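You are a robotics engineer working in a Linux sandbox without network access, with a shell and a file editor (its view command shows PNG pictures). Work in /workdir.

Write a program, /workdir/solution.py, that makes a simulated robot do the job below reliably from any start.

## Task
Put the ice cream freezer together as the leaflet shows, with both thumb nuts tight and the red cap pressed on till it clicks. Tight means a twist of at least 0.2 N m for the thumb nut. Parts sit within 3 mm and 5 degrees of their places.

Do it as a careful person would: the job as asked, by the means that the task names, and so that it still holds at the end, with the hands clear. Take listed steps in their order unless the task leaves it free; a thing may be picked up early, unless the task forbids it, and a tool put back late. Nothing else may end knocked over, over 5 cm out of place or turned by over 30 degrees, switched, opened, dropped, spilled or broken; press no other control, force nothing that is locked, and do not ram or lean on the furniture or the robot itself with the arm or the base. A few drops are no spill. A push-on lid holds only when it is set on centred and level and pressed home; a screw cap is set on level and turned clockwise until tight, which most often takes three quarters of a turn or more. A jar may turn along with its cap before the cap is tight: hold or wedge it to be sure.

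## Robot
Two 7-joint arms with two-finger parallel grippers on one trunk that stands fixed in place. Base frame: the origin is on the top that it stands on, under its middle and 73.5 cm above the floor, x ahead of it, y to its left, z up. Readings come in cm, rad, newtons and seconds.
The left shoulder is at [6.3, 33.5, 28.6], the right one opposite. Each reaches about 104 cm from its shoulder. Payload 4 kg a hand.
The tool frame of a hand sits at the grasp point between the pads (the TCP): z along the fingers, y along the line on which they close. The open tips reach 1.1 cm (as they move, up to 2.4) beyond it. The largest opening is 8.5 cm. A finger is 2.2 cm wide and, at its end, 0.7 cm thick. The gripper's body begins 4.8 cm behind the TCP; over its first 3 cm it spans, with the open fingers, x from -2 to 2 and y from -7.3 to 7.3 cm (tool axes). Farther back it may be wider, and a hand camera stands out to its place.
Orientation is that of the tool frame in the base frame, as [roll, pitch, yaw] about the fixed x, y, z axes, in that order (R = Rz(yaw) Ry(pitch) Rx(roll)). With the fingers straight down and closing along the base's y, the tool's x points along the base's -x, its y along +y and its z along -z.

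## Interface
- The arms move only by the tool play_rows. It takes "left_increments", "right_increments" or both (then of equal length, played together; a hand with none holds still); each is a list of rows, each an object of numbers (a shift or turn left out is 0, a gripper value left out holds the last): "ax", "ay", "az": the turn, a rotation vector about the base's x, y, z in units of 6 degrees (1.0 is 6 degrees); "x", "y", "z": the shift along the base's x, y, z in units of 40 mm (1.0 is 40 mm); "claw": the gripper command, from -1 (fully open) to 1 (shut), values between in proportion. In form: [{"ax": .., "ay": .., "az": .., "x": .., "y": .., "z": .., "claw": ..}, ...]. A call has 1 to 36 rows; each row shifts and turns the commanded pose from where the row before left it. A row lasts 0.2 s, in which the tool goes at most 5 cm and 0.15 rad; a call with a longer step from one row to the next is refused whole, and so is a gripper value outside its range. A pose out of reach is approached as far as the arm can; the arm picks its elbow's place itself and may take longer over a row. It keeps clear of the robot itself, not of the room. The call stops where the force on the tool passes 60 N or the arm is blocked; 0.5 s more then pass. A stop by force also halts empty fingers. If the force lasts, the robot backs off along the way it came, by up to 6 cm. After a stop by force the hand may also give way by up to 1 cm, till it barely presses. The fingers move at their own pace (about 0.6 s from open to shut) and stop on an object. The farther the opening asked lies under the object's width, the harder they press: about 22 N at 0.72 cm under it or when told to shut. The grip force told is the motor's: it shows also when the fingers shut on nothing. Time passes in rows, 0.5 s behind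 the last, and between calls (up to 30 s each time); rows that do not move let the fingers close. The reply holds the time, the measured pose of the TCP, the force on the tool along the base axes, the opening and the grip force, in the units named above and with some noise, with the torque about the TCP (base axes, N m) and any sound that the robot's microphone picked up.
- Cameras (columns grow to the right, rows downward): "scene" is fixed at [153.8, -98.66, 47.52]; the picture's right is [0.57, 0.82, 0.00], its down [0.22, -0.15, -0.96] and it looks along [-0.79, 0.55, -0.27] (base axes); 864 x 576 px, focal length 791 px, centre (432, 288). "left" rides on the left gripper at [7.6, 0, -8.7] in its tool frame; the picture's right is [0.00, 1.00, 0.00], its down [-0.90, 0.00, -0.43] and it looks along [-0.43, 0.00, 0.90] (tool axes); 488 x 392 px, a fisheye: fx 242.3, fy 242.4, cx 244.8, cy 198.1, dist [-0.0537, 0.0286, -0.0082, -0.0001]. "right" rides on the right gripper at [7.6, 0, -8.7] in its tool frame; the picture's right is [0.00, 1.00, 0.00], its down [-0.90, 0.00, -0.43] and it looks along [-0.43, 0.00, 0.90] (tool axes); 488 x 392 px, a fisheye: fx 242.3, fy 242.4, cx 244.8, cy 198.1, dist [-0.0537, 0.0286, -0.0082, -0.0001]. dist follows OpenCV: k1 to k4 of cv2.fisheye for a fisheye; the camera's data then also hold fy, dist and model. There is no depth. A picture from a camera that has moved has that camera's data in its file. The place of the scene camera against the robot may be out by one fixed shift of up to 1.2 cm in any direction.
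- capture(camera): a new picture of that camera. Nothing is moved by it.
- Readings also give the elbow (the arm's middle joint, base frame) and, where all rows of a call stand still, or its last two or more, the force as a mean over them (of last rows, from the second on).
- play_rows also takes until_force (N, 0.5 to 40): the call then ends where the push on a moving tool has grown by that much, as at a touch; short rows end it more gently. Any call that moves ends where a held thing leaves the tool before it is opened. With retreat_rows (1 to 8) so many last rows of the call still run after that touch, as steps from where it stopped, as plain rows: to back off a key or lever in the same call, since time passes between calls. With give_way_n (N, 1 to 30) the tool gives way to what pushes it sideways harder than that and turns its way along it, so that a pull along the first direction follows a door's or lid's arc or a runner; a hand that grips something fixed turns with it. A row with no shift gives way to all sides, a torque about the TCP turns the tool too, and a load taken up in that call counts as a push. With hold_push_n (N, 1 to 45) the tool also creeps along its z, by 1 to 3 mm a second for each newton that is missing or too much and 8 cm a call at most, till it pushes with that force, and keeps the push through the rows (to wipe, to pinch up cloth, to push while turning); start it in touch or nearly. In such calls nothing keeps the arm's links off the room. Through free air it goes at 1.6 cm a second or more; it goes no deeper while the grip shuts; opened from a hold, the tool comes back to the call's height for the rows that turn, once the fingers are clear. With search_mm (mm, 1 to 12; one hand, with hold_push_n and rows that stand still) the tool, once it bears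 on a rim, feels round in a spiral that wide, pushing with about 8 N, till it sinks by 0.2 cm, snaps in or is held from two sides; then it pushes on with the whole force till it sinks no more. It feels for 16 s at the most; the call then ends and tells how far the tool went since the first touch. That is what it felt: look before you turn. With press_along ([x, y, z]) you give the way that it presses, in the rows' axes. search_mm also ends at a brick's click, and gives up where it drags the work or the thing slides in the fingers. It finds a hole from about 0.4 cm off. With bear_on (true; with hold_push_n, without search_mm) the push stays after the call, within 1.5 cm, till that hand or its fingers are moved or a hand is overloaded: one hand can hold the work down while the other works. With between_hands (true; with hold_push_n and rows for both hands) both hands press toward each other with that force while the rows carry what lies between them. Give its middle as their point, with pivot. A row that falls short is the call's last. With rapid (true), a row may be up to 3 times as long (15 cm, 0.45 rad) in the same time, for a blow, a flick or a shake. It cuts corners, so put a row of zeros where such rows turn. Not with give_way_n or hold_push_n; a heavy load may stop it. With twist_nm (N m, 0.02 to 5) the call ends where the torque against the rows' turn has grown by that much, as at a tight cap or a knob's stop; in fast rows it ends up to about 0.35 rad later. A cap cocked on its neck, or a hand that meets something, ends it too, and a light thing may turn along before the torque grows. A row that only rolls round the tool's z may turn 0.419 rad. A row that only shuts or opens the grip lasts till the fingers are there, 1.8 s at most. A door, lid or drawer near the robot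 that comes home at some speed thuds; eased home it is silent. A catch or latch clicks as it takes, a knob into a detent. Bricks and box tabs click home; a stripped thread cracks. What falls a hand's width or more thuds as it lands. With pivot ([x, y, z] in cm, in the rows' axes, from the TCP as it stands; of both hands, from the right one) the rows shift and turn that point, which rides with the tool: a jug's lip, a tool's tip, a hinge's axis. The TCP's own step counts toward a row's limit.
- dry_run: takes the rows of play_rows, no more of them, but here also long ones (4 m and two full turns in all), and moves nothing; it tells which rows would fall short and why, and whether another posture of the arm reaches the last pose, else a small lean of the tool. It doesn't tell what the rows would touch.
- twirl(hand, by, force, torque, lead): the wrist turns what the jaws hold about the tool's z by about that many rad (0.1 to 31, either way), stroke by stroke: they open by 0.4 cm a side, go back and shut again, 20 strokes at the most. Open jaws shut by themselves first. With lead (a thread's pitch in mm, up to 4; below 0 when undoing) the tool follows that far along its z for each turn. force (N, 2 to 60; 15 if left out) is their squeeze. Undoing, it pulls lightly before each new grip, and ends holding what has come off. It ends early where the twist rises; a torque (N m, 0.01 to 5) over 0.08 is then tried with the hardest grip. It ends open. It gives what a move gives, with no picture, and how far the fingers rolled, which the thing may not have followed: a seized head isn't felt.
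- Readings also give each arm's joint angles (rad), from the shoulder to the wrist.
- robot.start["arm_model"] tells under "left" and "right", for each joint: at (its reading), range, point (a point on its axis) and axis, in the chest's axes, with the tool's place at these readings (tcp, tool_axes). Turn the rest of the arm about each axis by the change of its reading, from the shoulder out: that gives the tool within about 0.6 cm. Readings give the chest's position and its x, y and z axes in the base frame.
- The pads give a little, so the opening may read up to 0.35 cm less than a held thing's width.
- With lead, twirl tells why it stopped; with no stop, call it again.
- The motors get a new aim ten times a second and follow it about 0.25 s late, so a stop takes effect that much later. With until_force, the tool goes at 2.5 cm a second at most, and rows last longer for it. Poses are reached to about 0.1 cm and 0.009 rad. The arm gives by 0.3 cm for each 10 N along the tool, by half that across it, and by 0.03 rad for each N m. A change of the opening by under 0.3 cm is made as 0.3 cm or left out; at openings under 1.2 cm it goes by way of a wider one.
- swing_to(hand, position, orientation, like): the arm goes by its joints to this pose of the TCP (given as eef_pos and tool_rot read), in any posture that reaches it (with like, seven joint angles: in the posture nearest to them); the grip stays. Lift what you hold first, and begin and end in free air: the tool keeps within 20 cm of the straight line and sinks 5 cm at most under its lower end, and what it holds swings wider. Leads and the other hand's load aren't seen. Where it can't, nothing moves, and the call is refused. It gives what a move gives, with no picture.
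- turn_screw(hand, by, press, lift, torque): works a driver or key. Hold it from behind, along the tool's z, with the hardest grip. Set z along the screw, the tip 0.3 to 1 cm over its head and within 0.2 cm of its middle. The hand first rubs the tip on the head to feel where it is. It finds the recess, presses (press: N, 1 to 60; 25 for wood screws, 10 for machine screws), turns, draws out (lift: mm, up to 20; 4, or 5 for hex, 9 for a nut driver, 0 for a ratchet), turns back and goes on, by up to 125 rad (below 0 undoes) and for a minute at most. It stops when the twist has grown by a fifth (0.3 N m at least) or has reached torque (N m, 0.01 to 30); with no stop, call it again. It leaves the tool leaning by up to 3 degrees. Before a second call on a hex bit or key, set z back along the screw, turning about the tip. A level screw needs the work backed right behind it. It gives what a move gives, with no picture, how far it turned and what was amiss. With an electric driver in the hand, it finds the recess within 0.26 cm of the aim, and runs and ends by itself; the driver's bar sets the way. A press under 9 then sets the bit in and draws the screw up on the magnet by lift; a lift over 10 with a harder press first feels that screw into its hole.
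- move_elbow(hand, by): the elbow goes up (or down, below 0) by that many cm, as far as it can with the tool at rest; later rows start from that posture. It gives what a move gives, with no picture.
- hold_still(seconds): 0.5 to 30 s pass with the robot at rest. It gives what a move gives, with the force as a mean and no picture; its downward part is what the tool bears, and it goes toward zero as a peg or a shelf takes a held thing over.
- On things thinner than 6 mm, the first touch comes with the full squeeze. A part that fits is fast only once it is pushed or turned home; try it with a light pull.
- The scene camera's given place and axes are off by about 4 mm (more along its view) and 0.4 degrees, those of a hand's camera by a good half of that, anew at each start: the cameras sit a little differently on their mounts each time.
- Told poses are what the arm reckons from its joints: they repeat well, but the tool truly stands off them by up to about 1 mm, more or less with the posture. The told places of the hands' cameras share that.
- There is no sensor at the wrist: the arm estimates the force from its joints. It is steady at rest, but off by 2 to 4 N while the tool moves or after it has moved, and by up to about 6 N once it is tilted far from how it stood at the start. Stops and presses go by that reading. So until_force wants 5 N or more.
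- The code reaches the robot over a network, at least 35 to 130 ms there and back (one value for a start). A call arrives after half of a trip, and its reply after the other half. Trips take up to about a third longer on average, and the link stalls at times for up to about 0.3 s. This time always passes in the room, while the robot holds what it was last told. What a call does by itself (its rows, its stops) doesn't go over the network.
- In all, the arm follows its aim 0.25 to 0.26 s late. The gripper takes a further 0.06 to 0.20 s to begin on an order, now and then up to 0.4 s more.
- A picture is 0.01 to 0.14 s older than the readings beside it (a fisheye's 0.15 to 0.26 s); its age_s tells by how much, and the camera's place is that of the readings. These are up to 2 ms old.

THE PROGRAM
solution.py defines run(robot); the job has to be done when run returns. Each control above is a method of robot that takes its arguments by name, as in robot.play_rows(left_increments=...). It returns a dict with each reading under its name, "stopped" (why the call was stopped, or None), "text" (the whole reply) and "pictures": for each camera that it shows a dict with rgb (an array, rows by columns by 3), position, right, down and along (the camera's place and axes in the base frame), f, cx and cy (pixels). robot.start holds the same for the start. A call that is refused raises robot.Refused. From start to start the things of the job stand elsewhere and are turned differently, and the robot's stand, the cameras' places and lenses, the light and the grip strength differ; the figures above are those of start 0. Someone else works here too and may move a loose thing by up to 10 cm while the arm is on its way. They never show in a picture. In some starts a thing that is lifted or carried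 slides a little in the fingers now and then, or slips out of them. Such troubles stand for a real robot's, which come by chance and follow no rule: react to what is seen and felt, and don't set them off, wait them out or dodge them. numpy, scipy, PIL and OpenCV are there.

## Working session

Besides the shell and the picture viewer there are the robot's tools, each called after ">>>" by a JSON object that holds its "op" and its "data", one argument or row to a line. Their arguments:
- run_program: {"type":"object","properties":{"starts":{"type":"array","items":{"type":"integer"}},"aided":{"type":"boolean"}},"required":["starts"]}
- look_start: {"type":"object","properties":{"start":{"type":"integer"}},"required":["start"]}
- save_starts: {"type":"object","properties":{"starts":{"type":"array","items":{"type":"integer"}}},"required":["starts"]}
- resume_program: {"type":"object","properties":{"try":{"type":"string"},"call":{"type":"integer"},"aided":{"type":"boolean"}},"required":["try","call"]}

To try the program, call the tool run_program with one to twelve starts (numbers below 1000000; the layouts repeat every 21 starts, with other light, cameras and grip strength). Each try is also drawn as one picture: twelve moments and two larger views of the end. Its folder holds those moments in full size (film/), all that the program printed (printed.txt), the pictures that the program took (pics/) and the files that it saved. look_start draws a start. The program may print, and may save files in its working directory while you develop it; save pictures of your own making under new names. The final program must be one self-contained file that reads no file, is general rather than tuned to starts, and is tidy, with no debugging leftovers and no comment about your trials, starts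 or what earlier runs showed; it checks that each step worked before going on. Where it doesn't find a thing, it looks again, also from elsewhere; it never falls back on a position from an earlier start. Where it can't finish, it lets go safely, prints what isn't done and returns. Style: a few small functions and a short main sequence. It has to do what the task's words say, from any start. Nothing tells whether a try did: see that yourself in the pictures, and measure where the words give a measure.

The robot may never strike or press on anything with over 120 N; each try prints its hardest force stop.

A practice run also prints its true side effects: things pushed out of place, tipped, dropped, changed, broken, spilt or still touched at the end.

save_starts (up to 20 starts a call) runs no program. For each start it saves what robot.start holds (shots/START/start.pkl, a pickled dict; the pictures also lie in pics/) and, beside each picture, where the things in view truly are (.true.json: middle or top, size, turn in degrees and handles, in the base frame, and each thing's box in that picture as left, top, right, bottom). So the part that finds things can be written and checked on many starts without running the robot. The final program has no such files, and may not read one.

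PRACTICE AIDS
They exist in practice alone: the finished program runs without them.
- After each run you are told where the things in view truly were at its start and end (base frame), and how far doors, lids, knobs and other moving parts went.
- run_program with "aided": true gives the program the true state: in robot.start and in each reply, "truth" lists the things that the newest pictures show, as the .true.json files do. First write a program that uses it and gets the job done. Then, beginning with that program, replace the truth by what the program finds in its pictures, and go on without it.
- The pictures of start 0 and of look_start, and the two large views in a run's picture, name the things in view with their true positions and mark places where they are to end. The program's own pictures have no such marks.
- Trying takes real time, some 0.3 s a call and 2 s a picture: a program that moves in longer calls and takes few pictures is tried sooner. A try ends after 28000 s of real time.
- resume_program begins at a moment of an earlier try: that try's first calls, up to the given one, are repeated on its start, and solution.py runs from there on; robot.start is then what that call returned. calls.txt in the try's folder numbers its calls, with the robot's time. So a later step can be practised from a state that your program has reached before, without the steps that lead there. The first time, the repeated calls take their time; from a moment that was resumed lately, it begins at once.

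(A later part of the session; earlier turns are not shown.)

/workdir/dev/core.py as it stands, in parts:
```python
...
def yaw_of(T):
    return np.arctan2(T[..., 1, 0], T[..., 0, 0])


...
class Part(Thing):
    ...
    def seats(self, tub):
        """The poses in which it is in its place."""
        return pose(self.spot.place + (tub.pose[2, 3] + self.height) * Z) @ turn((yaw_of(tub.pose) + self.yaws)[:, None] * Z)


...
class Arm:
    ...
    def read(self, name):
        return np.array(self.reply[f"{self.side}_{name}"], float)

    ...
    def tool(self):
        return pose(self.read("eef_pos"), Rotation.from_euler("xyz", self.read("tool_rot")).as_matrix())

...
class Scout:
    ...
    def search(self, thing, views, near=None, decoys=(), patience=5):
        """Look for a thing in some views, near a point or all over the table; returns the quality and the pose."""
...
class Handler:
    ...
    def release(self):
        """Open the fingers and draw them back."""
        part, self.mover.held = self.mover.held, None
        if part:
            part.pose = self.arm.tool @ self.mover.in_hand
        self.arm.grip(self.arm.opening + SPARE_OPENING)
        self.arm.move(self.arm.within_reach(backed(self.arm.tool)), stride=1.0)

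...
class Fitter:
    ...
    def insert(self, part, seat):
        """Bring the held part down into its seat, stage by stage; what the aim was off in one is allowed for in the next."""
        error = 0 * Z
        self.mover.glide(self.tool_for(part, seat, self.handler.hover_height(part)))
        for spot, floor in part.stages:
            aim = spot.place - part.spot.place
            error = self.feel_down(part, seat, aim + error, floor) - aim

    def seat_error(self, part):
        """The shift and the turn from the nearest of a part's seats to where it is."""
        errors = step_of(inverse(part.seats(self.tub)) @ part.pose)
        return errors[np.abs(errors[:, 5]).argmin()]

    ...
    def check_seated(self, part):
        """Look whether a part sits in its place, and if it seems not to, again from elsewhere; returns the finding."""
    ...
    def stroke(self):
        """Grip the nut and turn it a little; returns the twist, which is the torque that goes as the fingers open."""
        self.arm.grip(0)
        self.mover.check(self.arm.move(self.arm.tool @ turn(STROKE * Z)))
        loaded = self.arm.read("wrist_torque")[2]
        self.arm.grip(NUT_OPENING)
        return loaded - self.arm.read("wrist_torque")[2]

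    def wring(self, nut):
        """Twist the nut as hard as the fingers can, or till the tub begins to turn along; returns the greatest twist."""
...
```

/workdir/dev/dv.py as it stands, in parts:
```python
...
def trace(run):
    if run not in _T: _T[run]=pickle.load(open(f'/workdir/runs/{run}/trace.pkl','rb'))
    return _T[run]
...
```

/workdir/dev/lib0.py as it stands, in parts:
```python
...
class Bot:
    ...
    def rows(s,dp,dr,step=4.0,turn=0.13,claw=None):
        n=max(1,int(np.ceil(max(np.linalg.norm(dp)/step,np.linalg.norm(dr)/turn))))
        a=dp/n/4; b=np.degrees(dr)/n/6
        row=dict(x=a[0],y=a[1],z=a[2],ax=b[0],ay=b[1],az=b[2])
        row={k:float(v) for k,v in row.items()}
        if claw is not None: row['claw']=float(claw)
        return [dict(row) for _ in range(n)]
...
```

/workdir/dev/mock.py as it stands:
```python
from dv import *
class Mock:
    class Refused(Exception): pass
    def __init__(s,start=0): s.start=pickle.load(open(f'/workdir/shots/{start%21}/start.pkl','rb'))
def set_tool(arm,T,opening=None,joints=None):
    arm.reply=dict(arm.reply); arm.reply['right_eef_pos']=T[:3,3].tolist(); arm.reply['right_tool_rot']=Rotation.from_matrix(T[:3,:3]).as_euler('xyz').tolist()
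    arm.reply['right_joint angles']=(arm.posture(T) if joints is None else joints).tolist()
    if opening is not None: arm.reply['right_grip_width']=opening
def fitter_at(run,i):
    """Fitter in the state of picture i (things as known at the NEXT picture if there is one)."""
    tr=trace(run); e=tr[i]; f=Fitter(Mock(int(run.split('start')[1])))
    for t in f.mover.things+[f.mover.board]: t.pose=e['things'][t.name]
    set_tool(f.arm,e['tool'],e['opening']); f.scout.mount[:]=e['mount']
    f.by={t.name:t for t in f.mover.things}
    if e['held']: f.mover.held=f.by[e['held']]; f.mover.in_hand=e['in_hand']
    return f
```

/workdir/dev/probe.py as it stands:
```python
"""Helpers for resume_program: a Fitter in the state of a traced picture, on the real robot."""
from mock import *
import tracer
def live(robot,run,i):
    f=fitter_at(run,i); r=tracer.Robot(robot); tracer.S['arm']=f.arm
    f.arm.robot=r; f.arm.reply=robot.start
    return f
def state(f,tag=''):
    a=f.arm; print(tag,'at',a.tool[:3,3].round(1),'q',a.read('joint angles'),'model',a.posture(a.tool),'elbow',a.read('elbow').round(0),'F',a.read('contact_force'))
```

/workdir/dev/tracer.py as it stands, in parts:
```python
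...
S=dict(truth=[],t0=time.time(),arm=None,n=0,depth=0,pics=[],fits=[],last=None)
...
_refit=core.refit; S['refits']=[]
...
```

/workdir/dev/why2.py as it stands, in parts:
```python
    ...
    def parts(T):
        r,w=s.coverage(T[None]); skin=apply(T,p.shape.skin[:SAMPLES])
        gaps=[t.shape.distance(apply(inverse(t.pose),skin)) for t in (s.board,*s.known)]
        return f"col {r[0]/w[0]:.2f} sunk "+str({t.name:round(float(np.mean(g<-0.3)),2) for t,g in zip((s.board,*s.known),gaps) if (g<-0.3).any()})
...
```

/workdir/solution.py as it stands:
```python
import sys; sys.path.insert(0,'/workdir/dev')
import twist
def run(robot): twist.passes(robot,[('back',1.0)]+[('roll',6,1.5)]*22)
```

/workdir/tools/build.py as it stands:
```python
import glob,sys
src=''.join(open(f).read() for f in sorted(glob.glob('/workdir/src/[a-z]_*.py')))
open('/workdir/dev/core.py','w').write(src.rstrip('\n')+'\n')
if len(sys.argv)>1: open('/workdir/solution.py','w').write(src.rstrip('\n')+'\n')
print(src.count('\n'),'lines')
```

```bash
cd /workdir; cat dev/sim.py dev/stuck.py dev/nuts.py; cat tools/simall.sh; sed -n '/^def doubt_of/,/^class Search/p' src/c_vision.py
```

```text
"""Kinematic stand-in: true poses instead of vision. sim.py MODE first last"""
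import sys,json,core,traceback,warnings; warnings.simplefilter("ignore")
from mock import *
from collect import from_truth
def rest(shape,T,board,rng):
    pts=shape.cloud[::max(1,len(shape.cloud)//500)]; pts=np.vstack([pts,shape.corners]); com=shape.skin.mean(0)
    def drop(Ts):
        P=apply(Ts,pts); return pose((ground_height(board,P)-P[...,2]).max(-1)[...,None]*Z)@Ts
    h=lambda Ts: apply(Ts,com[None])[...,0,2]
    T=drop(T); sc=0.05
    for _ in range(400):
        c=apply(T,com[None])[0]; a=around(24,rng.random())
        C=drop(pose(c)@turn(sc*np.column_stack([np.cos(a),np.sin(a),0*a]))@pose(-c)@T); k=h(C).argmin()
        if h(C)[k]<h(T)-1e-5: T=C[k]
        else:
            sc/=2
            if sc<0.002: break
    return drop(level(T)) if tilt_of(T)<0.03 else T
def layout(n,rng):
    th=json.load(open(f'/workdir/shots/{n}/pics/000_scene.true.json'))['things']; out={}; nuts=['first thumb nut','second thumb nut']
    for side in ('right','left'): th+=[t for t in json.load(open(f'/workdir/shots/{n}/pics/000_{side}.true.json'))['things'] if not any(u['name']==t['name'] and u.get('centre')==t.get('centre') for u in th)]
    for t in th:
        name=next((k for k,v in NAMES.items() if t['name'].startswith(v)),None) or (nuts.pop(0) if t['name'].startswith('thumb') else None)
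        if name: out[name]=pose(t['centre'])@turn(np.radians(t['yaw'])*Z)@turn(np.radians(t['tilt'])*X)@(turn(rng.uniform(0,7)*Z) if name=='dasher' and t['tilt']>20 else pose())@pose(-SHAPE[name].middle)
    if 'board' not in out: out['board']=pose((52,-20.5,0))
    board=Thing('board',BOARD,out['board'])
    runs=sorted(glob.glob(f'/workdir/runs/03[1-9]_start{n}/trace.pkl'))
    for k in list(out):
        if k!='board' and tilt_of(out[k])>0.02:
            out[k]=rest(SHAPE[k],out[k],board,rng)
            if runs:
                for e in trace(runs[0].split('/')[-2]):
                    T=e['things'][k]
                    if T is not None and not e['held']==k and np.linalg.norm(apply(T,SHAPE[k].middle[None])-apply(out[k],SHAPE[k].middle[None]))<1.5 and tilt_of(T)>0.1: best=T
                out[k]=locals().get('best',out[k]); best=None if 0 else out[k]; del best
    return out
def minnorm(arm,q,T):
    for _ in range(3):
        Ts=arm.tool_at(q+np.vstack([np.zeros(7),1e-4*np.eye(7)])); st=step_of(inverse(Ts[0])@np.concatenate([Ts[1:],T[None]]))
        d=np.linalg.lstsq(st[:7].T/1e-4,st[7],rcond=None)[0]; q=q+d*min(1,0.5/max(np.abs(d).max(),1e-9))
    return q
def links(arm,q):
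    T=np.eye(4); out=[]
    for k,(pivot,axis,angle) in enumerate(zip(arm.pivots,arm.axes,q-arm.zero)):
        if k in (3,5): out.append(apply(T,pivot[None])[0])
        T=T@pose(pivot)@turn(angle*axis)@pose(-pivot)
    return out
def where():
    return '/'.join(f.name for f in traceback.extract_stack() if f.filename.endswith('core.py') and f.name not in ('fit','put_on','play','move','glide','follow'))
class Sim:
    def __init__(s,n,world,rng,verbose=False):
        s.f=f=Fitter(Mock(n)); s.world=world; s.rng=rng; s.notes=[]; s.v=verbose; s.picks=0; s.target=None; s.worst={}
        s.by={t.name:t for t in f.mover.things+[f.mover.board]}
        for k,t in s.by.items(): t.pose=world.get(k)
        arm,sc,h,m=f.arm,f.scout,f.handler,f.mover
        arm.reply=dict(arm.reply,stopped=None,text=''); set_tool(arm,pose((35,-25,34))@DOWN,8.5)
        def go(T,joints=None): set_tool(arm,T,None,joints); s.watch()
        def call(control,**k):
            if control=='play_rows':
                for r in k['right_increments']:
                    if 'claw' in r:
                        o=(1-r['claw'])/2*8.5; arm.reply['right_grip_width']=s.width if o<0.1 and s.target else o; continue
                    T=arm.tool; T=pose(T[:3,3]+4*np.array([r['x'],r['y'],r['z']]),(turn(np.radians(6*np.array([r['ax'],r['ay'],r['az']])))@T)[:3,:3])
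                    q=minnorm(arm,arm.read('joint angles'),T)
                    if abs(q[2])>0.9: s.note('drift '+where())
                    if q[3]<0.05: s.note('overreach')
                    if (np.abs(q)>arm.limits[:,1]+0.02).any(): s.note(f'joint limit {np.flatnonzero(np.abs(q)>arm.limits[:,1]+0.02)} '+where())
                    go(T,q)
            if control=='swing_to':
                for q in np.linspace(arm.read('joint angles'),k['like'],8)[1:]: go(arm.tool_at(q),q)
                go(pose(k['position'],Rotation.from_euler('xyz',k['orientation']).as_matrix()),np.array(k['like']))
            if control=='move_elbow':
                q=arm.read('joint angles'); s.elbows+=1
                for _ in range(60):
                    Ts=arm.tool_at(q+np.vstack([np.zeros(7),1e-4*np.eye(7)])); n=np.linalg.svd(step_of(inverse(Ts[0])@Ts[1:]).T)[2][-1]
                    c=max((minnorm(arm,q+sg*0.08*n,arm.tool) for sg in (1,-1)),key=lambda c:links(arm,c)[0][2])
                    if links(arm,c)[0][2]<links(arm,q)[0][2]+0.05: break
                    q=c
                go(arm.tool,q)
            if control=='twirl':
                s.note(f'twirl tilt {np.degrees(lean_of(arm.tool)):.0f}') if lean_of(arm.tool)>0.01 else 0
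                return 'rose to the torque'
            if s.v=='q': print('        ',control,arm.tool[:3,3].round(0),arm.read('joint angles').round(1),arm.posture(arm.tool).round(1),where())
            return ''
        arm.call=call
        class V:
            def __init__(v): v.eye=apply(arm.tool,CAMERA[None])[0]
        sc.snap=lambda: V()
        sc.search=lambda t,views,near=None,**k: (0.7,world[t.name])
        def track(t,*a,**k): sc.update(t,world[t.name]); return True
        sc.track=track; sc.gauge_load=lambda *a,**k: None
        pick,release,lower=h.pick,h.release,h.lower
        def pick2(part,k):
            s.target,s.width=part,part.widths[k]; s.picks+=1
            s.say(f'pick {part.name} at {part.centre.round(0)} tilt {np.degrees(tilt_of(part.pose)):.0f} k {k} cost {part.costs[k]:.1f} w {part.widths[k]} lean {np.degrees(lean_of(part.grasps[k])):.0f} tool {np.degrees(lean_of(part.pose@part.grasps[k])):.0f}')
            try: pick(part,k)
            finally: s.target=None
        def release2():
            part=m.held; release()
            if part:
                world[part.name]=part.pose=part.pose if f.lies_in_seat(part) and 0 else part.pose
                if abs(part.pose[2,3]-f.tub.pose[2,3]-part.height)<0.7 and np.linalg.norm((part.pose-part.seats(f.tub)[0])[:2,3])<0.5: world[part.name]=part.pose=pose((f.tub.pose[2,3]+part.height-part.pose[2,3])*Z)@part.pose
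                else:
                    s.say(f'  set down at {part.centre.round(0)} tilt {np.degrees(tilt_of(part.pose)):.0f} foot {apply(part.pose,part.shape.corners)[:,2].min():.1f} tool {np.degrees(lean_of(arm.tool)):.0f}')
                    world[part.name]=rest(part.shape,part.pose,m.board,rng)
        h.pick,h.release=pick2,release2
        seated,tighten=f.check_seated,f.tighten; s.rise=0
        def check(part):
            world[part.name]=pose((f.tub.pose[2,3]+part.height+s.rise-world[part.name][2,3])*Z)@world[part.name]
            return seated(part)
        def tighten2(nut):
            s.rise=-0.7
            try: return tighten(nut)
            finally: s.rise=0
        f.check_seated,f.tighten=check,tighten2
        follow=m.follow
        def follow2(legs):
            if m.held and legs:
                top=max(l[2,3] for l in legs if l.ndim==2) if any(l.ndim==2 for l in legs) else 99; sw=sum(l.ndim==1 for l in legs)
                ex=max([m.exposure(l).max() for l in legs[:-1] if l.ndim==2]+[0]); s.say(f'  carry top {top:.0f} swings {sw} exposure {ex:.0f}')
                s.carries.append(('M' if m.headroom(legs[-1] if legs[-1].ndim==2 else arm.tool_at(legs[-1]))>-4 else 'h' if sw or top>arm.tool[2,3]+16 else 'l')+'~'*sw)
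            follow(legs)
        m.follow=follow2
        clicks=iter([False]+[True]*99); f.has_clicked=lambda: next(clicks)
        core.print=lambda x: s.note('! '+x[:45]+' '+'/'.join(f.name for f in traceback.extract_tb(sys.exc_info()[2]) if f.filename.endswith('core.py'))[11:])
    def say(s,x):
        s.story.append(x)
        if s.v: print('     ',x,flush=True)
    story=[]; elbows=0; near=False; part=None
    def note(s,x):
        if x not in s.notes: s.notes.append(x); s.say(x)
    def watch(s):
        arm,m=s.f.arm,s.f.mover; T=arm.tool; q=arm.read('joint angles')
        wrist=T[:3,3]-HAND_LENGTH*T[:3,2]
        if wrist[2]<32:
            P=np.linspace(wrist,links(arm,q)[0],10)
            g=min(np.linalg.norm(apply(t.pose,t.shape.cloud[::4])[:,None]-P,axis=2).min() for t in m.standing())-5
            if g<0.5: s.note('forearm close')
        if m.headroom(T)<0 and not s.target and not (s.part.shape is CAP and np.linalg.norm((T[:3,3]-s.f.tub.centre)[:2])<2):
            g=Obstacles(m.board,[t for t in m.standing() if t is not s.part]+m.fixed).gap(m.hand(),T)
            if g<-0.15 and not any('HITS' in x for x in s.notes): s.note(f'HAND HITS {g:.1f} at {(T[:3,3]-s.f.tub.centre).round(0)} '+where())
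    def mount(s,names):
        for p in s.f.parts:
            if p.name in names: p.pose=s.world[p.name]=pose(-0.7*(p.shape is NUT)*Z)@p.seats(s.f.tub)[0]; p.mounted=True
    def fit(s,part):
        s.story=[]; s.notes=[]; s.picks=0; s.carries=[]; s.part=part
        try: s.f.fit(part); return True
        except (Failure,Trouble) as e: s.note(f'FAIL {e}'); return False
def whole(n,v):
    rng=np.random.default_rng(n); s=Sim(n,layout(n,rng),rng,v); t0=time.time(); out=[]
    for k,p in enumerate(s.f.parts):
        if p.pose is None: s.mount([p.name]); out.append(f'{p.name[:6]}:?'); continue
        ok=s.fit(p); out.append(f'{p.name[:3]}:{"".join(s.carries)}'+(str(s.notes) if s.notes else ''))
        if not ok: s.f.mover.held=None; s.mount([p.name]); set_tool(s.f.arm,pose((35,-25,34))@DOWN,8.5)
    print(n,' '.join(out),f'elbows {s.elbows} {time.time()-t0:.0f}s',flush=True)
def random_case(seed,v,only=None):
    rng=np.random.default_rng(seed); n=seed%21; W=layout(n,rng); s=Sim(n,W,rng,v); t0=time.time(); k=rng.integers(8) if only is None else only; p=s.f.parts[k]; s.mount([q.name for q in s.f.parts[:k]])
    if p.pose is None: return
    for _ in range(200):
        c=p.centre+rng.random()*(s.f.tub.centre-p.centre)*rng.integers(2)+np.append(rng.uniform(-8,8,2),0)
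        R=pose(axes=Rotation.random(1,rng).as_matrix()[0]) if rng.random()<0.6 else turn(rng.uniform(0,7)*Z)
        T=rest(p.shape,pose(c)@R@pose(-p.shape.middle),s.f.mover.board,rng); P=apply(T,p.shape.cloud)
        if -39<c[1]<-3 and -5<c[0]<95 and min(t.shape.distance(apply(inverse(t.pose),P)).min() for t in s.f.scout.others(p))>0.3 and np.linalg.norm((c-s.f.tub.centre)[:2])>9: break
    else: return
    W[p.name]=p.pose=T; d=f'{seed} L{n} {p.name} at {p.centre.round(0)} tilt {np.degrees(tilt_of(T)):.0f}'
    ok=s.fit(p); print('ok  ' if ok else 'FAIL',d,''.join(s.carries),[x[:60] for x in s.notes if not x.startswith('FAIL')],f'{time.time()-t0:.0f}s',flush=True)
if __name__=='__main__':
    mode=sys.argv[1]; ids=eval(sys.argv[2]); v=sys.argv[3] if len(sys.argv)>3 else False
    for i in ids:
        try: whole(i,v) if mode=='whole' else random_case(i,v,None if mode=='random' else int(mode))
        except Exception: print(i,traceback.format_exc()[-500:]); break
from sim import *
def case(q,v=False):
    rng=np.random.default_rng(0); W=layout(76%21,rng)
    W['tub']=pose((54,-22.9,1.2))@turn(np.radians(175)*Z); W['second thumb nut']=pose((69.4,-8.4,1.2))
    s=Sim(76%21,W,rng,v); s.mount([p.name for p in s.f.parts[:5]]); q=np.array(q); set_tool(s.f.arm,s.f.arm.tool_at(q),4.2,q)
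    print(s.fit(s.f.parts[5]),s.notes)
case([1.297,1.052,0.925,1.869,0.408,-0.044,-1.536],'q' if len(sys.argv)>1 else False)
case([2.051,0.565,1.227,2.037,0.494,0.555,-1.569])
import glob,re,pickle,sys,numpy as np
for d in sorted(glob.glob('/workdir/runs/'+sys.argv[1])):
    try: L=open(d+'/log.txt').read().splitlines(); tr=pickle.load(open(d+'/trace.pkl','rb'))
    except Exception: continue
    out=[]
    for j,l in enumerate(L):
        if '> tighten' not in l: continue
        n0=int(re.search(r'#(\d+)',l)[1]); tw=[]
        for m in L[j+1:]:
            if 'twirl' in m: tw.append((int(re.search(r'#(\d+)',m)[1]),float(re.search(r'rolled: ([-\d.]+)',m)[1]),re.search(r'strokes: (\d+)',m)[1],'rose' in m))
            if '> fit' in m or '> tighten' in m: break
        if not tw: continue
        before=[e for e in tr if e['n']<=n0][-1]; after=[e for e in tr if e['n']>tw[-1][0]]
        if not after: continue
        name='first thumb nut' if 'first' in l else 'second thumb nut'
        def rel(e):
            p=e['things'][name][:3,3]; n=min((t for t in e['truth'] if 'nut' in t['name']),key=lambda t:np.linalg.norm(t['centre']-p)); b=next(t for t in e['truth'] if 'tub' in t['name']); return n['yaw']-b['yaw'],b['yaw']
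        try: a,b=rel(before),rel(after[0])
        except Exception: continue
        k=next((i for i,t in enumerate(tw) if t[3]),len(tw)-1)
        out.append(f"{(a[0]-b[0])%360:3.0f} end {b[0]%360:3.0f} tub {(b[1]-a[1]+180)%360-180:3.0f} run {np.degrees(sum(t[1] for t in tw[:k+1]))%360:3.0f} "+','.join(f"{t[1]:.2f}/{t[2]}{'*'*t[3]}" for t in tw[k+1:]))
    print(d[-11:].replace('_start','_'),' | '.join(f'{o:52s}' for o in out))
cd /workdir/dev; export OMP_NUM_THREADS=1
python sim.py $1 "range($2,$3,2)" > /tmp/r1.txt & python sim.py $1 "range($2+1,$3,2)" > /tmp/r2.txt; wait; cat /tmp/r1.txt /tmp/r2.txt > /tmp/r.txt
def doubt_of(shift, spin, frame=np.eye(4)):
    """How unsure a pose is, as a matrix: by some cm along and some rad about the axes of a frame that is given in it."""
    return step_change(frame) * np.maximum([*np.broadcast_to(shift, 3), *np.broadcast_to(spin, 3)], 1e-3)


# ---------------------------------------------------------------- finding a shape in pictures

STANDING, LYING, TUMBLED = np.array([(0, 0, 1), (0.5, 1, 0.5), (1, 1, 1)])  # ways to lie: how freely a shape turns about its axes


class Search:
```

```bash
cd /workdir; python tools/build.py; grep -n -A12 "> tighten" runs/034_start0/log.txt | cut -c1-170 | head -34; sed -n 350,372p runs/034_start0/calls.txt | cut -c1-140
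```

```text
1509 lines
153:[ 751.5  775 #352]   > tighten first thumb nut
154-[ 766.8  781 #359]    lower short [-0.02  0.08  0.01] F [ 0.4 -0.6  0. ]
155-[ 771.4  827 #364]       ~ twirl ['fingers rolled: 14.992', 'strokes: 6'] 
156-[ 833.0  865 #365]       ~ twirl ['fingers rolled: 13.265', 'strokes: 5'] 
157-[ 892.4  903 #366]       ~ twirl ['fingers rolled: 8.762', 'strokes: 5'] the twist at the wrist rose to the torque asked for
158-[ 944.7  909 #367]       ~ twirl ['fingers rolled: 0.401', 'strokes: 1'] 
159-[ 950.2  918 #368]       ~ twirl ['fingers rolled: 0.017', 'strokes: 2'] the twist at the wrist rose to the torque asked for
160-[ 971.8  923 #376]    track True fit 0.83/1 p72 tub [ 51.07 -17.04   9.96] tilt 0.0 yaw -0.4 | err [-0.03 -0.04 -0.04] true tilt 0 yaw 0.0
161-[ 971.8  924 #376]    track True fit 0.62/5 p72 first thumb nut [ 60.99 -17.16  18.22] tilt 0.6 yaw 120.8 | err [-0.01 -0.06  0.12] true tilt 0 yaw -26.0
162-[ 971.8  924 #376]    is_seated True off seat [ 0.03 -0.06 -0.61] off tub [ 9.92 -0.13]
163-[ 971.8  924 #376]  > fit second thumb nut
164-[ 971.8  924 #376]   > locate second thumb nut
165-[1006.4  942 #390]    search q 0.77 fit 0.77/16 p73-75 second thumb nut [ 37.91 -37.38   1.87] tilt 1.7 yaw -160.7 | err [ 0.01  0.02 -0.13] true tilt 0 yaw -167.0
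--
184:[1074.9  979 #429]   > tighten second thumb nut
185-[1091.4  984 #436]    lower short [ 0.    0.03 -0.08] F [ 1.4 -0.1 -0.8]
186-[1094.5 1037 #441]       ~ twirl ['fingers rolled: 14.992', 'strokes: 6'] 
187-[1159.6 1087 #442]       ~ twirl ['fingers rolled: 14.137', 'strokes: 6'] 
188-[1222.7 1124 #443]       ~ twirl ['fingers rolled: 8.308', 'strokes: 5'] the twist at the wrist rose to the torque asked for
189-[1275.4 1129 #444]       ~ twirl ['fingers rolled: 0.401', 'strokes: 1'] 
190-[1280.9 1138 #445]       ~ twirl ['fingers rolled: 0.14', 'strokes: 2'] the twist at the wrist rose to the torque asked for
191-[1307.5 1143 #454]    track True fit 0.74/1 p84 tub [ 50.81 -16.93   9.96] tilt 0.1 yaw -3.1 | err [-0.09 -0.03 -0.04] true tilt 0 yaw -4.0
192-[1307.5 1143 #454]    track True fit 0.62/2 p84 second thumb nut [ 40.92 -16.37  18.14] tilt 1.0 yaw -136.2 | err [-0.08 -0.07  0.04] true tilt 0 yaw -163.0
193-[1307.5 1143 #454]    is_seated True off seat [ 0.    0.05 -0.7 ] off tub [-9.88  0.57]
194-[1307.5 1143 #454]  > fit crank
195-[1307.5 1143 #454]   > locate crank
196-[1328.1 1153 #464]    search q 0.74 fit 0.77/16 p85-87 crank [ 89.95 -36.83   1.78] tilt 90.7 yaw 66.9 | err [-0.05  0.07  0.08] true tilt 90 yaw 67.0
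350 750.5 s play_rows
351 751.5 s hold_still
352 751.6 s capture
353 753.0 s play_rows
354 756.4 s play_rows
355 757.2 s play_rows
356 758.0 s play_rows
357 758.8 s play_rows
358 759.5 s play_rows
359 766.8 s play_rows
360 767.5 s play_rows
361 769.1 s play_rows
362 770.6 s play_rows
363 771.4 s play_rows
364 833.0 s twirl
365 892.4 s twirl
366 944.7 s twirl
367 950.2 s twirl
368 962.0 s twirl
369 963.1 s play_rows
370 965.3 s play_rows
371 967.1 s play_rows
372 968.2 s hold_still
```

```bash
cd /workdir; cat > dev/wr.py <<'E'
from probe import *
import core
from twist import rel
def at_call(run,n):
    tr=trace(run); return max(i for i,e in enumerate(tr) if e['n']<=n)
def go(robot,run,n,finish=True):
    f=live(robot,run,at_call(run,n)); a=f.arm; r=a.robot
    nut=min(f.parts[4:6],key=lambda p:np.linalg.norm(p.seats(f.tub)[0,:2,3]-a.tool[:2,3]))
    for p in f.parts[:f.parts.index(nut)+1]: p.mounted=True
    snap=f.scout.snap; stroke=f.stroke; rows=[]
    tr=[]; _refit=core.refit
    def refit2(*x,**k):
        o=_refit(*x,**k); tr.append(o[1]); return o
    core.refit=refit2
    def truth():
        T=tracer.S['truth']; b=next((t for t in T if 'tub' in t['name']),None); ns=[t for t in T if 'nut' in t['name']]
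        n=min(ns,key=lambda t:np.linalg.norm(t['centre']-a.tool[:3,3])) if ns else None
        return (f"nut {(n['yaw']-b['yaw'])%360:.0f} tub {b['yaw']:.0f} err {(f.tub.centre-b['centre'])[:2]}" if b and n else '?')
    def stroke2():
        s=f"est {np.degrees(yaw_of(f.tub.pose)):.1f} fit {tr[-1]:.2f} {truth()}"; t=stroke(); rows.append(f"{t:.2f} {s}"); return t
    f.stroke=stroke2
    print('q7',a.read('joint angles')[6],'open',a.opening,'tub est',np.degrees(yaw_of(f.tub.pose)))
    try: print('max',f.wring(nut))
    except Trouble as e: print('trouble',e)
    for k,x in enumerate(rows): print(k,x)
    print('end est',np.degrees(yaw_of(f.tub.pose)),truth(),a.sounds)
    cv2.imwrite('last.png',tracer.S['last']['rgb'][...,::-1])
    if finish:
        f.handler.release(); print(f.check_seated(nut),f.seat_error(nut),truth())
E
cat > solution.py <<'E'
import sys; sys.path.insert(0,'/workdir/dev')
import wr
def run(robot): wr.go(robot,'034_start0',352)
E
```

```text
(no output)
```

>>> {"op": "resume_program", "data": {
  "try": "034_start0",
  "call": 366,
  "aided": true
}}

```text
start 0: the program ran to its end; ended at 1162 s after 248 calls; force stops 0; side effects: none; picture: runs/055_start0/film.png
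truly, at the start (base frame, cm): pine freezer tub middle [51.0, -17.0, 10.0], turned 0.0 degrees; cream can middle [31.0, -12.5, 7.3], turned 179.0 degrees; dasher middle [19.3, -13.5, 10.3], turned 28.0 degrees; can lid middle [19.0, -30.6, 2.4], turned -67.0 degrees; top bridge middle [75.2, -21.8, 2.3], turned -21.0 degrees; freezer crank middle [89.8, -37.0, 1.6], turned 66.0 degrees; thumb nut middle [37.9, -37.4, 2.0], turned -167.0 degrees; thumb nut middle [79.1, -37.0, 2.0], turned -47.0 degrees; crank cap middle [33.2, -28.8, 2.1], turned -40.0 degrees; leaflet middle [64.3, 14.0, 13.3], turned -12.0 degrees; blue pastry board middle [51.0, -21.0, 0.6], turned 0.0 degrees
truly, at the end (base frame, cm): pine freezer tub middle [51.4, -16.7, 10.0], turned -5.0 degrees; cream can middle [51.4, -16.8, 8.7], turned 123.0 degrees; dasher middle [51.4, -16.9, 12.1], turned -4.0 degrees; can lid middle [51.4, -16.8, 15.2], turned -38.0 degrees; top bridge middle [51.4, -16.8, 17.5], turned -4.0 degrees; freezer crank middle [89.9, -37.0, 1.6], turned 66.0 degrees; thumb nut middle [37.9, -37.4, 2.0], turned -167.0 degrees; thumb nut middle [61.2, -17.5, 18.1], turned -35.0 degrees; crank cap middle [33.2, -28.8, 2.1], turned -40.0 degrees; mill crank middle [43.0, 45.9, 39.7], turned to 0.0 degrees (shut 0.0, open 360.0); blue pastry board middle [51.0, -21.0, 0.6], turned 0.0 degrees; leaflet middle [64.3, 14.0, 13.3], turned -12.0 degrees; hand coffee mill middle [43.0, 52.0, 26.5], turned -90.0 degrees; green cutting board middle [51.0, -11.5, -14.5], turned 0.0 degrees
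truly, parts that move: mill crank turns from 0 (shut) to 360 (open) degrees: 0 at the start, 0 to 0 on the way, 0 at the end
ax 0.43999999999999995
0 0.04 est -0.4 fit 0.69 nut 354 tub 0 err [-0.09 -0.03]
1 -0.05 est -0.4 fit 0.71 nut 353 tub 0 err [-0.04 -0.04]
2 0.04 est -0.4 fit 0.70 nut 353 tub 0 err [-0.05 -0.05]
3 0.07 est -0.7 fit 0.67 nut 354 tub -1 err [-0.02  0.04]
4 0.07 est -0.6 fit 0.68 nut 349 tub -1 err [-0.04 -0.  ]
5 0.07 est -0.7 fit 0.71 nut 344 tub 0 err [0.01 0.01]
6 0.28 est -0.9 fit 0.69 nut 340 tub 0 err [0.01 0.05]
7 0.33 est -1.0 fit 0.72 nut 337 tub -1 err [0.02 0.02]
8 0.21 est -1.3 fit 0.70 nut 333 tub -1 err [0.   0.04]
9 0.29 est -2.1 fit 0.74 nut 331 tub -2 err [-0.07  0.01]
10 0.18 est -1.6 fit 0.69 nut 331 tub -2 err [-0.01  0.02]
11 0.18 est -1.3 fit 0.65 nut 331 tub -1 err [-0.03 -0.06]
12 0.14 est -1.3 fit 0.69 nut 331 tub -1 err [-0.01 -0.02]
13 0.07 est -1.3 fit 0.67 nut 330 tub -1 err [-0.01 -0.03]
14 0.06 est -1.2 fit 0.68 nut 330 tub -1 err [ 0.   -0.04]
15 -0.11 est -1.5 fit 0.71 nut 330 tub -1 err [ 0.02 -0.01]
16 -0.03 est -1.5 fit 0.71 nut 330 tub -1 err [ 0.   -0.05]
17 -0.07 est -1.6 fit 0.71 nut 330 tub -1 err [ 0.01 -0.03]
18 0.26 est -1.6 fit 0.72 nut 330 tub -1 err [-0.01 -0.04]
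19 0.28 est -2.7 fit 0.71 nut 331 tub -3 err [ 0.03 -0.06]
20 0.20 est -2.1 fit 0.70 nut 330 tub -2 err [-0.03 -0.05]
21 0.17 est -1.7 fit 0.65 nut 330 tub -2 err [-0.02  0.  ]
22 0.20 est -1.9 fit 0.71 nut 330 tub -2 err [-0.02  0.04]
23 0.17 est -1.6 fit 0.68 nut 329 tub -1 err [0.   0.05]
24 0.05 est -1.7 fit 0.66 nut 330 tub -2 err [-0.02 -0.  ]
25 0.08 est -2.0 fit 0.71 nut 330 tub -2 err [0.05 0.01]
26 -0.20 est -2.3 fit 0.70 nut 330 tub -2 err [ 0.03 -0.04]
27 0.03 est -2.3 fit 0.72 nut 330 tub -2 err [0.04 0.03]
28 0.32 est -2.4 fit 0.70 nut 330 tub -2 err [ 0.01 -0.01]
29 0.37 est -2.4 fit 0.73 nut 330 tub -2 err [ 0.01 -0.01]
30 0.42 est -3.4 fit 0.67 nut 330 tub -4 err [-0.   -0.04]
31 0.11 est -3.2 fit 0.66 nut 329 tub -3 err [ 0.02 -0.05]
32 0.21 est -3.1 fit 0.70 nut 329 tub -3 err [ 0.03 -0.03]
33 0.17 est -2.8 fit 0.65 nut 330 tub -3 err [-0.07  0.01]
34 0.12 est -2.8 fit 0.64 nut 329 tub -3 err [-0.05  0.  ]
35 0.05 est -3.0 fit 0.72 nut 329 tub -3 err [-0.03 -0.02]
36 0.01 est -3.1 fit 0.72 nut 329 tub -3 err [-0.07 -0.04]
37 -0.17 est -3.2 fit 0.72 nut 329 tub -3 err [-0.03 -0.01]
38 -0.03 est -3.4 fit 0.71 nut 329 tub -3 err [-0.04 -0.03]
39 0.44 est -3.4 fit 0.70 nut 329 tub -3 err [-0.05 -0.03]
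end est -3.404332459884403 nut 329 tub -3 err [-0.05 -0.03] []
True [ 0.08 -0.03 -0.62 -0.01  0.01  0.04] nut 330 tub -5 err [-0.06 -0.01]
```

```bash
cd /workdir; for r in 038_start42 038_start55 038_start58; do grep -A8 "> tighten" runs/$r/log.txt | grep -E "tighten|twirl" | cut -c1-120; done; sed -i "s/^    for k,x in enumerate(rows): print(k,x)/    print(' '.join(x.split()[0] for x in rows)); print(' '.join(x.split()[6]+'\/'+x.split()[8] for x in rows if 'nut' in x)); print(' '.join(x.split()[2] for x in rows)); print('fit',min(tr),max(tr),rows[-1])/" dev/wr.py; sed -i "s/034_start0',352/038_start42',352/" solution.py
```

```text
[ 763.3  904 #352]   > tighten first thumb nut
[ 783.5  956 #364]       ~ twirl ['fingers rolled: 14.992', 'strokes: 6'] 
[ 848.6 1024 #365]       ~ twirl ['fingers rolled: 14.137', 'strokes: 6'] 
[ 916.3 1076 #366]       ~ twirl ['fingers rolled: 8.308', 'strokes: 5'] the twist at the wrist rose to the torque asked
[ 969.6 1082 #367]       ~ twirl ['fingers rolled: 0.401', 'strokes: 1'] 
[ 975.7 1093 #368]       ~ twirl ['fingers rolled: 0.017', 'strokes: 2'] the twist at the wrist rose to the torque asked
[1115.4 1173 #430]   > tighten second thumb nut
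[1133.5 1231 #442]       ~ twirl ['fingers rolled: 14.992', 'strokes: 6'] 
[1195.2 1293 #443]       ~ twirl ['fingers rolled: 14.992', 'strokes: 6'] 
[1265.8 1335 #444]       ~ twirl ['fingers rolled: 7.906', 'strokes: 5'] the twist at the wrist rose to the torque asked
[1315.8 1345 #445]       ~ twirl ['fingers rolled: 0.14', 'strokes: 2'] the twist at the wrist rose to the torque asked 
[ 695.9  840 #319]   > tighten first thumb nut
[ 716.8  886 #332]       ~ twirl ['fingers rolled: 14.992', 'strokes: 6'] 
[ 781.2  929 #333]       ~ twirl ['fingers rolled: 14.137', 'strokes: 6'] 
[ 844.5  971 #334]       ~ twirl ['fingers rolled: 8.308', 'strokes: 5'] the twist at the wrist rose to the torque asked
[ 897.2  983 #335]       ~ twirl ['fingers rolled: 0.227', 'strokes: 2'] the twist at the wrist rose to the torque asked
[1024.8 1052 #393]   > tighten second thumb nut
[1042.6 1108 #405]       ~ twirl ['fingers rolled: 14.992', 'strokes: 6'] 
[1103.8 1161 #406]       ~ twirl ['fingers rolled: 13.439', 'strokes: 5'] 
[1163.3 1211 #407]       ~ twirl ['fingers rolled: 8.762', 'strokes: 5'] the twist at the wrist rose to the torque asked
[1216.7 1218 #408]       ~ twirl ['fingers rolled: 0.401', 'strokes: 1'] 
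[1222.7 1228 #409]       ~ twirl ['fingers rolled: 0.017', 'strokes: 2'] the twist at the wrist rose to the torque asked
[ 840.0  978 #377]   > tighten first thumb nut
[ 854.7 1032 #385]       ~ twirl ['fingers rolled: 14.992', 'strokes: 6'] 
[ 916.4 1088 #386]       ~ twirl ['fingers rolled: 14.992', 'strokes: 6'] 
[ 986.9 1127 #387]       ~ twirl ['fingers rolled: 7.505', 'strokes: 5'] the twist at the wrist rose to the torque asked
[1036.5 1138 #388]       ~ twirl ['fingers rolled: 0.14', 'strokes: 2'] the twist at the wrist rose to the torque asked 
[1143.0 1205 #441]   > tighten second thumb nut
[1159.9 1266 #453]       ~ twirl ['fingers rolled: 14.992', 'strokes: 6'] 
[1223.7 1318 #454]       ~ twirl ['fingers rolled: 13.963', 'strokes: 5'] 
[1285.4 1373 #455]       ~ twirl ['fingers rolled: 8.412', 'strokes: 7'] the twist at the wrist rose to the torque asked
[1351.1 1377 #456]       ~ twirl ['fingers rolled: 0.401', 'strokes: 1'] 
[1356.6 1389 #457]       ~ twirl ['fingers rolled: 0.035', 'strokes: 2'] the twist at the wrist rose to the torque asked
```

>>> {"op": "resume_program", "data": {
  "try": "038_start42",
  "call": 366,
  "aided": true
}}

```text
start 42: the program ran to its end; ended at 1041 s after 79 calls; force stops 0; side effects: none; picture: runs/056_start42/film.png
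truly, at the start (base frame, cm): pine freezer tub middle [51.0, -17.0, 10.0], turned 0.0 degrees; cream can middle [31.0, -12.5, 7.3], turned 179.0 degrees; dasher middle [19.3, -13.5, 10.3], turned 28.0 degrees; can lid middle [19.0, -30.6, 2.4], turned -67.0 degrees; top bridge middle [75.2, -21.8, 2.3], turned -21.0 degrees; freezer crank middle [89.8, -37.0, 1.6], turned 66.0 degrees; thumb nut middle [37.9, -37.4, 2.0], turned -167.0 degrees; thumb nut middle [79.1, -37.0, 2.0], turned -47.0 degrees; crank cap middle [33.2, -28.8, 2.1], turned -40.0 degrees; leaflet middle [64.3, 14.0, 13.3], turned -12.0 degrees; blue pastry board middle [51.0, -21.0, 0.6], turned 0.0 degrees; green cutting board middle [51.0, -11.5, -14.5], turned 0.0 degrees
truly, at the end (base frame, cm): pine freezer tub middle [50.4, -17.8, 10.0], turned -6.0 degrees; cream can middle [50.5, -17.8, 8.7], turned 121.0 degrees; dasher middle [50.4, -17.9, 12.1], turned -4.0 degrees; can lid middle [50.5, -17.9, 15.2], turned 9.0 degrees; top bridge middle [50.4, -17.9, 17.5], turned -6.0 degrees; freezer crank middle [89.9, -37.0, 1.5], turned 66.0 degrees; thumb nut middle [40.5, -16.8, 18.1], turned -179.0 degrees; thumb nut middle [79.1, -37.0, 2.0], turned -47.0 degrees; crank cap middle [33.2, -28.8, 2.1], turned -40.0 degrees; mill crank middle [43.0, 45.9, 39.7], turned to 0.0 degrees (shut 0.0, open 360.0); blue pastry board middle [51.0, -21.0, 0.6], turned 0.0 degrees; hand coffee mill middle [43.0, 52.0, 26.5], turned -90.0 degrees
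truly, parts that move: mill crank turns from 0 (shut) to 360 (open) degrees: 0 at the start, 0 to 0 on the way, 0 at the end; grounds drawer slides from 0 (shut) to 80 (open) mm: -0 at the start, -0 to -0 on the way, -0 at the end
q7 -1.614 open 3.93 tub est 179.9237781430252
max 0.5
0.02 0.10 -0.02 -0.11 0.14 0.10 0.32 0.31 0.27 0.30 0.50
210/0 206/0 203/0 202/0 203/0 204/-1 199/0 196/-1 193/-1 190/-2 188/-4
178.2 179.1 179.3 179.4 179.0 179.6 179.9 179.4 179.1 178.0 176.0
fit 0.6740258376269258 0.7956941485838405 0.50 est 176.0 fit 0.76 nut 188 tub -4 err [ 0.03 -0.07]
end est 174.1250434107002 nut 187 tub -6 err [-0.03 -0.1 ] []
True [ 0.04 -0.11 -0.49 -0.01  0.01  0.04] nut 187 tub -6 err [-0.04 -0.07]
```

```bash
cd /workdir; python - <<'E'
import glob,re
a=[];b=[]
for f in sorted(glob.glob('runs/03[4-8]_start*/log.txt')):
    L=open(f).read().splitlines(); mode=None
    for l in L:
        if '> fit' in l: mode='on' if 'nut' in l else None
        if '> tighten' in l: mode='t'
        m=re.search(r'_seated (True|False) off seat \[\s*(\S+)\s+(\S+)\s+(\S+?)\s*\]',l)
        if m and mode: (a if mode=='on' else b).append(float(m[4]))
print(sorted(a)); print(sorted(b))
E
```

```text
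[-0.07, -0.05, -0.05, -0.04, -0.03, -0.03, -0.03, -0.03, -0.02, -0.02, -0.01, -0.01, -0.01, -0.01, -0.01, 0.0, -0.0, 0.01, 0.01, 0.01, 0.01, 0.01, 0.01, 0.01, 0.01, 0.01, 0.01, 0.02, 0.02, 0.02, 0.03, 0.03, 0.04, 0.04, 0.04, 0.04, 0.04, 0.05, 0.05, 0.05, 0.05, 0.06, 0.06, 0.06, 0.06, 0.06, 0.06, 0.07, 0.09, 0.1, 0.1, 0.11, 0.11, 0.13, 0.13, 0.14, 0.14, 0.15]
[-0.75, -0.74, -0.72, -0.71, -0.71, -0.71, -0.71, -0.71, -0.7, -0.7, -0.7, -0.7, -0.7, -0.7, -0.69, -0.69, -0.68, -0.68, -0.68, -0.67, -0.67, -0.67, -0.67, -0.66, -0.66, -0.66, -0.66, -0.65, -0.64, -0.64, -0.63, -0.63, -0.62, -0.62, -0.61, -0.61, -0.61, -0.61, -0.61, -0.61, -0.61, -0.61, -0.59, -0.59, -0.59, -0.58, -0.57, -0.57, -0.56, -0.56, -0.56, -0.54, -0.53, -0.52, -0.52, -0.51, -0.5, -0.47, -0.47, -0.46, -0.28, -0.01, -0.0, 0.0, 0.01, 0.02, 0.15, 0.15, 0.15, 0.16, 0.17, 0.17, 0.17, 0.17, 0.19, 0.19]
```

```bash
cd /workdir; python - <<'E'
import glob,re
for f in sorted(glob.glob('runs/03[4-8]_start*/log.txt')):
    L=open(f).read().splitlines(); mode=None; out=[]
    for l in L:
        if '> fit' in l: mode='on' if 'nut' in l else None
        if '> tighten' in l: mode='t'
        m=re.search(r'_seated (True|False) off seat \[\s*(\S+)\s+(\S+)\s+(\S+?)\s*\]',l)
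        if m and mode=='t' and float(m[4])>-0.45: out.append(m[4])
    if out: print(f,out)
E
```

```text
runs/034_start13/log.txt ['0.02']
runs/034_start2/log.txt ['0.15', '0.15', '0.15', '0.16', '0.17', '0.17', '0.17', '0.17', '0.19', '0.19']
runs/035_start43/log.txt ['-0.', '0.']
runs/038_start45/log.txt ['-0.28']
runs/038_start56/log.txt ['0.01', '-0.01']
```

```bash
cd /workdir; for r in 035_start43 038_start45 038_start56; do echo == $r; awk '/> fit first/,/> fit crank/' runs/$r/log.txt | grep -E "tighten|twirl|_seated|!|> fit" | cut -c1-150 | head -40; done
```

```text
== 035_start43
[ 914.7  925 #397]  > fit first thumb nut
[ 975.8  958 #422]    !  pick it slipped out of the fingers
[1081.4 1018 #473]   check_seated True off seat [-0.01 -0.01  0.02] off tub [ 9.87 -0.03]
[1081.4 1018 #473]   > tighten first thumb nut
[1101.8 1070 #485]       ~ twirl ['fingers rolled: 14.992', 'strokes: 6'] 
[1163.5 1112 #486]       ~ twirl ['fingers rolled: 13.439', 'strokes: 5'] 
[1222.8 1157 #487]       ~ twirl ['fingers rolled: 9.442', 'strokes: 6'] the twist at the wrist rose to the torque asked for
[1284.3 1167 #488]       ~ twirl ['fingers rolled: 0.227', 'strokes: 2'] the twist at the wrist rose to the torque asked for
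[1308.0 1173 #496]    check_seated True off seat [-0.03  0.04 -0.61] off tub [ 9.85 -0.25]
[1308.0 1173 #496]  > fit second thumb nut
[1362.2 1200 #517]    !  pick it slipped out of the fingers
[1457.8 1267 #572]   check_seated True off seat [ 0.02 -0.04  0.06] off tub [-9.88  0.18]
[1457.8 1267 #572]   > tighten second thumb nut
[1476.4 1274 #584]       ~ twirl ['fingers rolled: 0.0', 'strokes: 0'] the jaws are shut, and hold nothing
[1478.8 1275 #585]       ~ twirl ['fingers rolled: 0.0', 'strokes: 0'] the jaws are shut, and hold nothing
[1480.9 1276 #586]       ~ twirl ['fingers rolled: 0.0', 'strokes: 0'] the jaws are shut, and hold nothing
[1483.0 1277 #587]       ~ twirl ['fingers rolled: 0.0', 'strokes: 0'] the jaws are shut, and hold nothing
[1496.6 1283 #595]    check_seated True off seat [ 0.03  0.06 -0.  ] off tub [-9.88  0.21]
[1503.9 1287 #601]   check_seated True off seat [-0.02  0.02  0.  ] off tub [-9.93  0.19]
[1503.9 1287 #601]   > tighten second thumb nut
[1523.8 1338 #613]       ~ twirl ['fingers rolled: 14.992', 'strokes: 6'] 
[1588.9 1389 #614]       ~ twirl ['fingers rolled: 14.137', 'strokes: 6'] 
[1652.9 1435 #615]       ~ twirl ['fingers rolled: 8.762', 'strokes: 5'] the twist at the wrist rose to the torque asked for
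[1706.5 1441 #616]       ~ twirl ['fingers rolled: 0.401', 'strokes: 1'] 
[1712.7 1451 #617]       ~ twirl ['fingers rolled: 0.017', 'strokes: 2'] the twist at the wrist rose to the torque asked for
[1736.9 1458 #625]    check_seated True off seat [-0.01 -0.   -0.7 ] off tub [-9.92  0.31]
[1736.9 1458 #625]  > fit crank
== 038_start45
[1371.0 1547 #623]  > fit first thumb nut
[1551.6 1642 #706]   check_seated True off seat [ 0.06 -0.01  0.04] off tub [1.18 9.83]
[1551.6 1642 #706]   > tighten first thumb nut
[1571.9 1698 #719]       ~ twirl ['fingers rolled: 14.992', 'strokes: 6'] 
[1637.2 1743 #720]       ~ twirl ['fingers rolled: 13.963', 'strokes: 5'] 
[1700.0 1784 #721]       ~ twirl ['fingers rolled: 8.762', 'strokes: 5'] the twist at the wrist rose to the torque asked for
[1752.8 1789 #722]       ~ twirl ['fingers rolled: 0.401', 'strokes: 1'] 
[1758.0 1800 #723]       ~ twirl ['fingers rolled: 0.017', 'strokes: 2'] the twist at the wrist rose to the torque asked for
[1780.1 1807 #731]    check_seated True off seat [-0.01 -0.03 -0.66] off tub [1.03 9.82]
[1780.1 1807 #731]  > fit second thumb nut
[2109.9 2085 #901]   check_seated True off seat [ 0.   -0.03  0.04] off tub [-1.07 -9.88]
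[2109.9 2085 #901]   > tighten second thumb nut
[2127.1 2140 #913]       ~ twirl ['fingers rolled: 14.992', 'strokes: 6'] 
[2190.2 2187 #914]       ~ twirl ['fingers rolled: 13.963', 'strokes: 5'] 
[2251.1 2229 #915]       ~ twirl ['fingers rolled: 8.762', 'strokes: 5'] the twist at the wrist rose to the torque asked for
[2303.6 2234 #916]       ~ twirl ['fingers rolled: 0.401', 'strokes: 1'] 
[2309.0 2246 #917]       ~ twirl ['fingers rolled: 0.017', 'strokes: 2'] the twist at the wrist rose to the torque asked for
[2331.7 2252 #925]    check_seated True off seat [-0.03 -0.08 -0.28] off tub [-1.22 -9.89]
[2342.4 2257 #932]   check_seated True off seat [-0.04 -0.06 -0.61] off tub [-1.43 -9.85]
[2342.4 2257 #932]   > tighten second thumb nut
[2364.9 2274 #945]       ~ twirl ['fingers rolled: 0.0', 'strokes: 2'] the twist at the wrist rose to the torque asked for
[2376.0 2283 #946]       ~ twirl ['fingers rolled: 0.401', 'strokes: 2'] 
[2388.4 2292 #947]       ~ twirl ['fingers rolled: 0.157', 'strokes: 2'] the twist at the wrist rose to the torque asked for
[2408.8 2296 #955]    check_seated True off seat [ 0.01  0.04 -0.64] off tub [-1.52 -9.72]
[2408.8 2296 #955]  > fit crank
== 038_start56
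[ 682.3  904 #307]  > fit first thumb nut
[ 723.5  923 #324]    !  pick it slipped out of the fingers
[ 903.9 1041 #397]    !  sight it slipped out of the fingers
[ 971.5 1074 #427]    !  sight it slipped out of the fingers
[1139.4 1207 #509]   check_seated True off seat [-0.05 -0.06  0.05] off tub [-9.95  0.02]
[1139.4 1207 #509]   > tighten first thumb nut
[1159.5 1271 #519]       ~ twirl ['fingers rolled: 14.992', 'strokes: 6'] 
[1222.9 1328 #520]       ~ twirl ['fingers rolled: 13.963', 'strokes: 5'] 
[1284.6 1374 #521]       ~ twirl ['fingers rolled: 8.325', 'strokes: 5'] the twist at the wrist rose to the torque asked for
[1337.6 1380 #522]       ~ twirl ['fingers rolled: 0.401', 'strokes: 1'] 
[1343.1 1389 #523]       ~ twirl ['fingers rolled: 0.017', 'strokes: 2'] the twist at the wrist rose to the torque asked for
[1365.3 1398 #531]    check_seated True off seat [ 0.03 -0.02 -0.64] off tub [-9.87  0.1 ]
[1365.3 1398 #531]  > fit second thumb nut
[1422.1 1425 #552]    !  pick it slipped out of the fingers
[1544.8 1513 #614]   check_seated True off seat [0.01 0.   0.11] off tub [ 9.92 -0.15]
[1544.8 1513 #614]   > tighten second thumb nut
[1565.5 1565 #627]       ~ twirl ['fingers rolled: 14.992', 'strokes: 6'] 
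[1627.2 1612 #628]       ~ twirl ['fingers rolled: 14.992', 'strokes: 6'] 
[1699.1 1649 #629]       ~ twirl ['fingers rolled: 7.505', 'strokes: 5'] the twist at the wrist rose to the torque asked for
[1748.4 1657 #630]       ~ twirl ['fingers rolled: 0.14', 'strokes: 2'] the twist at the wrist rose to the torque asked for
[1770.3 1663 #638]    check_seated True off seat [-0.06 -0.02  0.01] off tub [ 9.83 -0.19]
[1779.3 1669 #644]   check_seated True off seat [-0.05 -0.01 -0.01] off tub [ 9.85 -0.17]
[1779.3 1669 #644]   > tighten second thumb nut
[1798.5 1684 #656]       ~ twirl ['fingers rolled: 0.035', 'strokes: 2'] the twist at the wrist rose to the torque asked for
[1809.9 1692 #657]       ~ twirl ['fingers rolled: 0.017', 'strokes: 2'] the twist at the wrist rose to the torque asked for
[1833.5 1698 #667]    check_seated True off seat [ 0.04 -0.04 -0.69] off tub [ 9.93 -0.29]
[1833.5 1698 #667]  > fit crank
```

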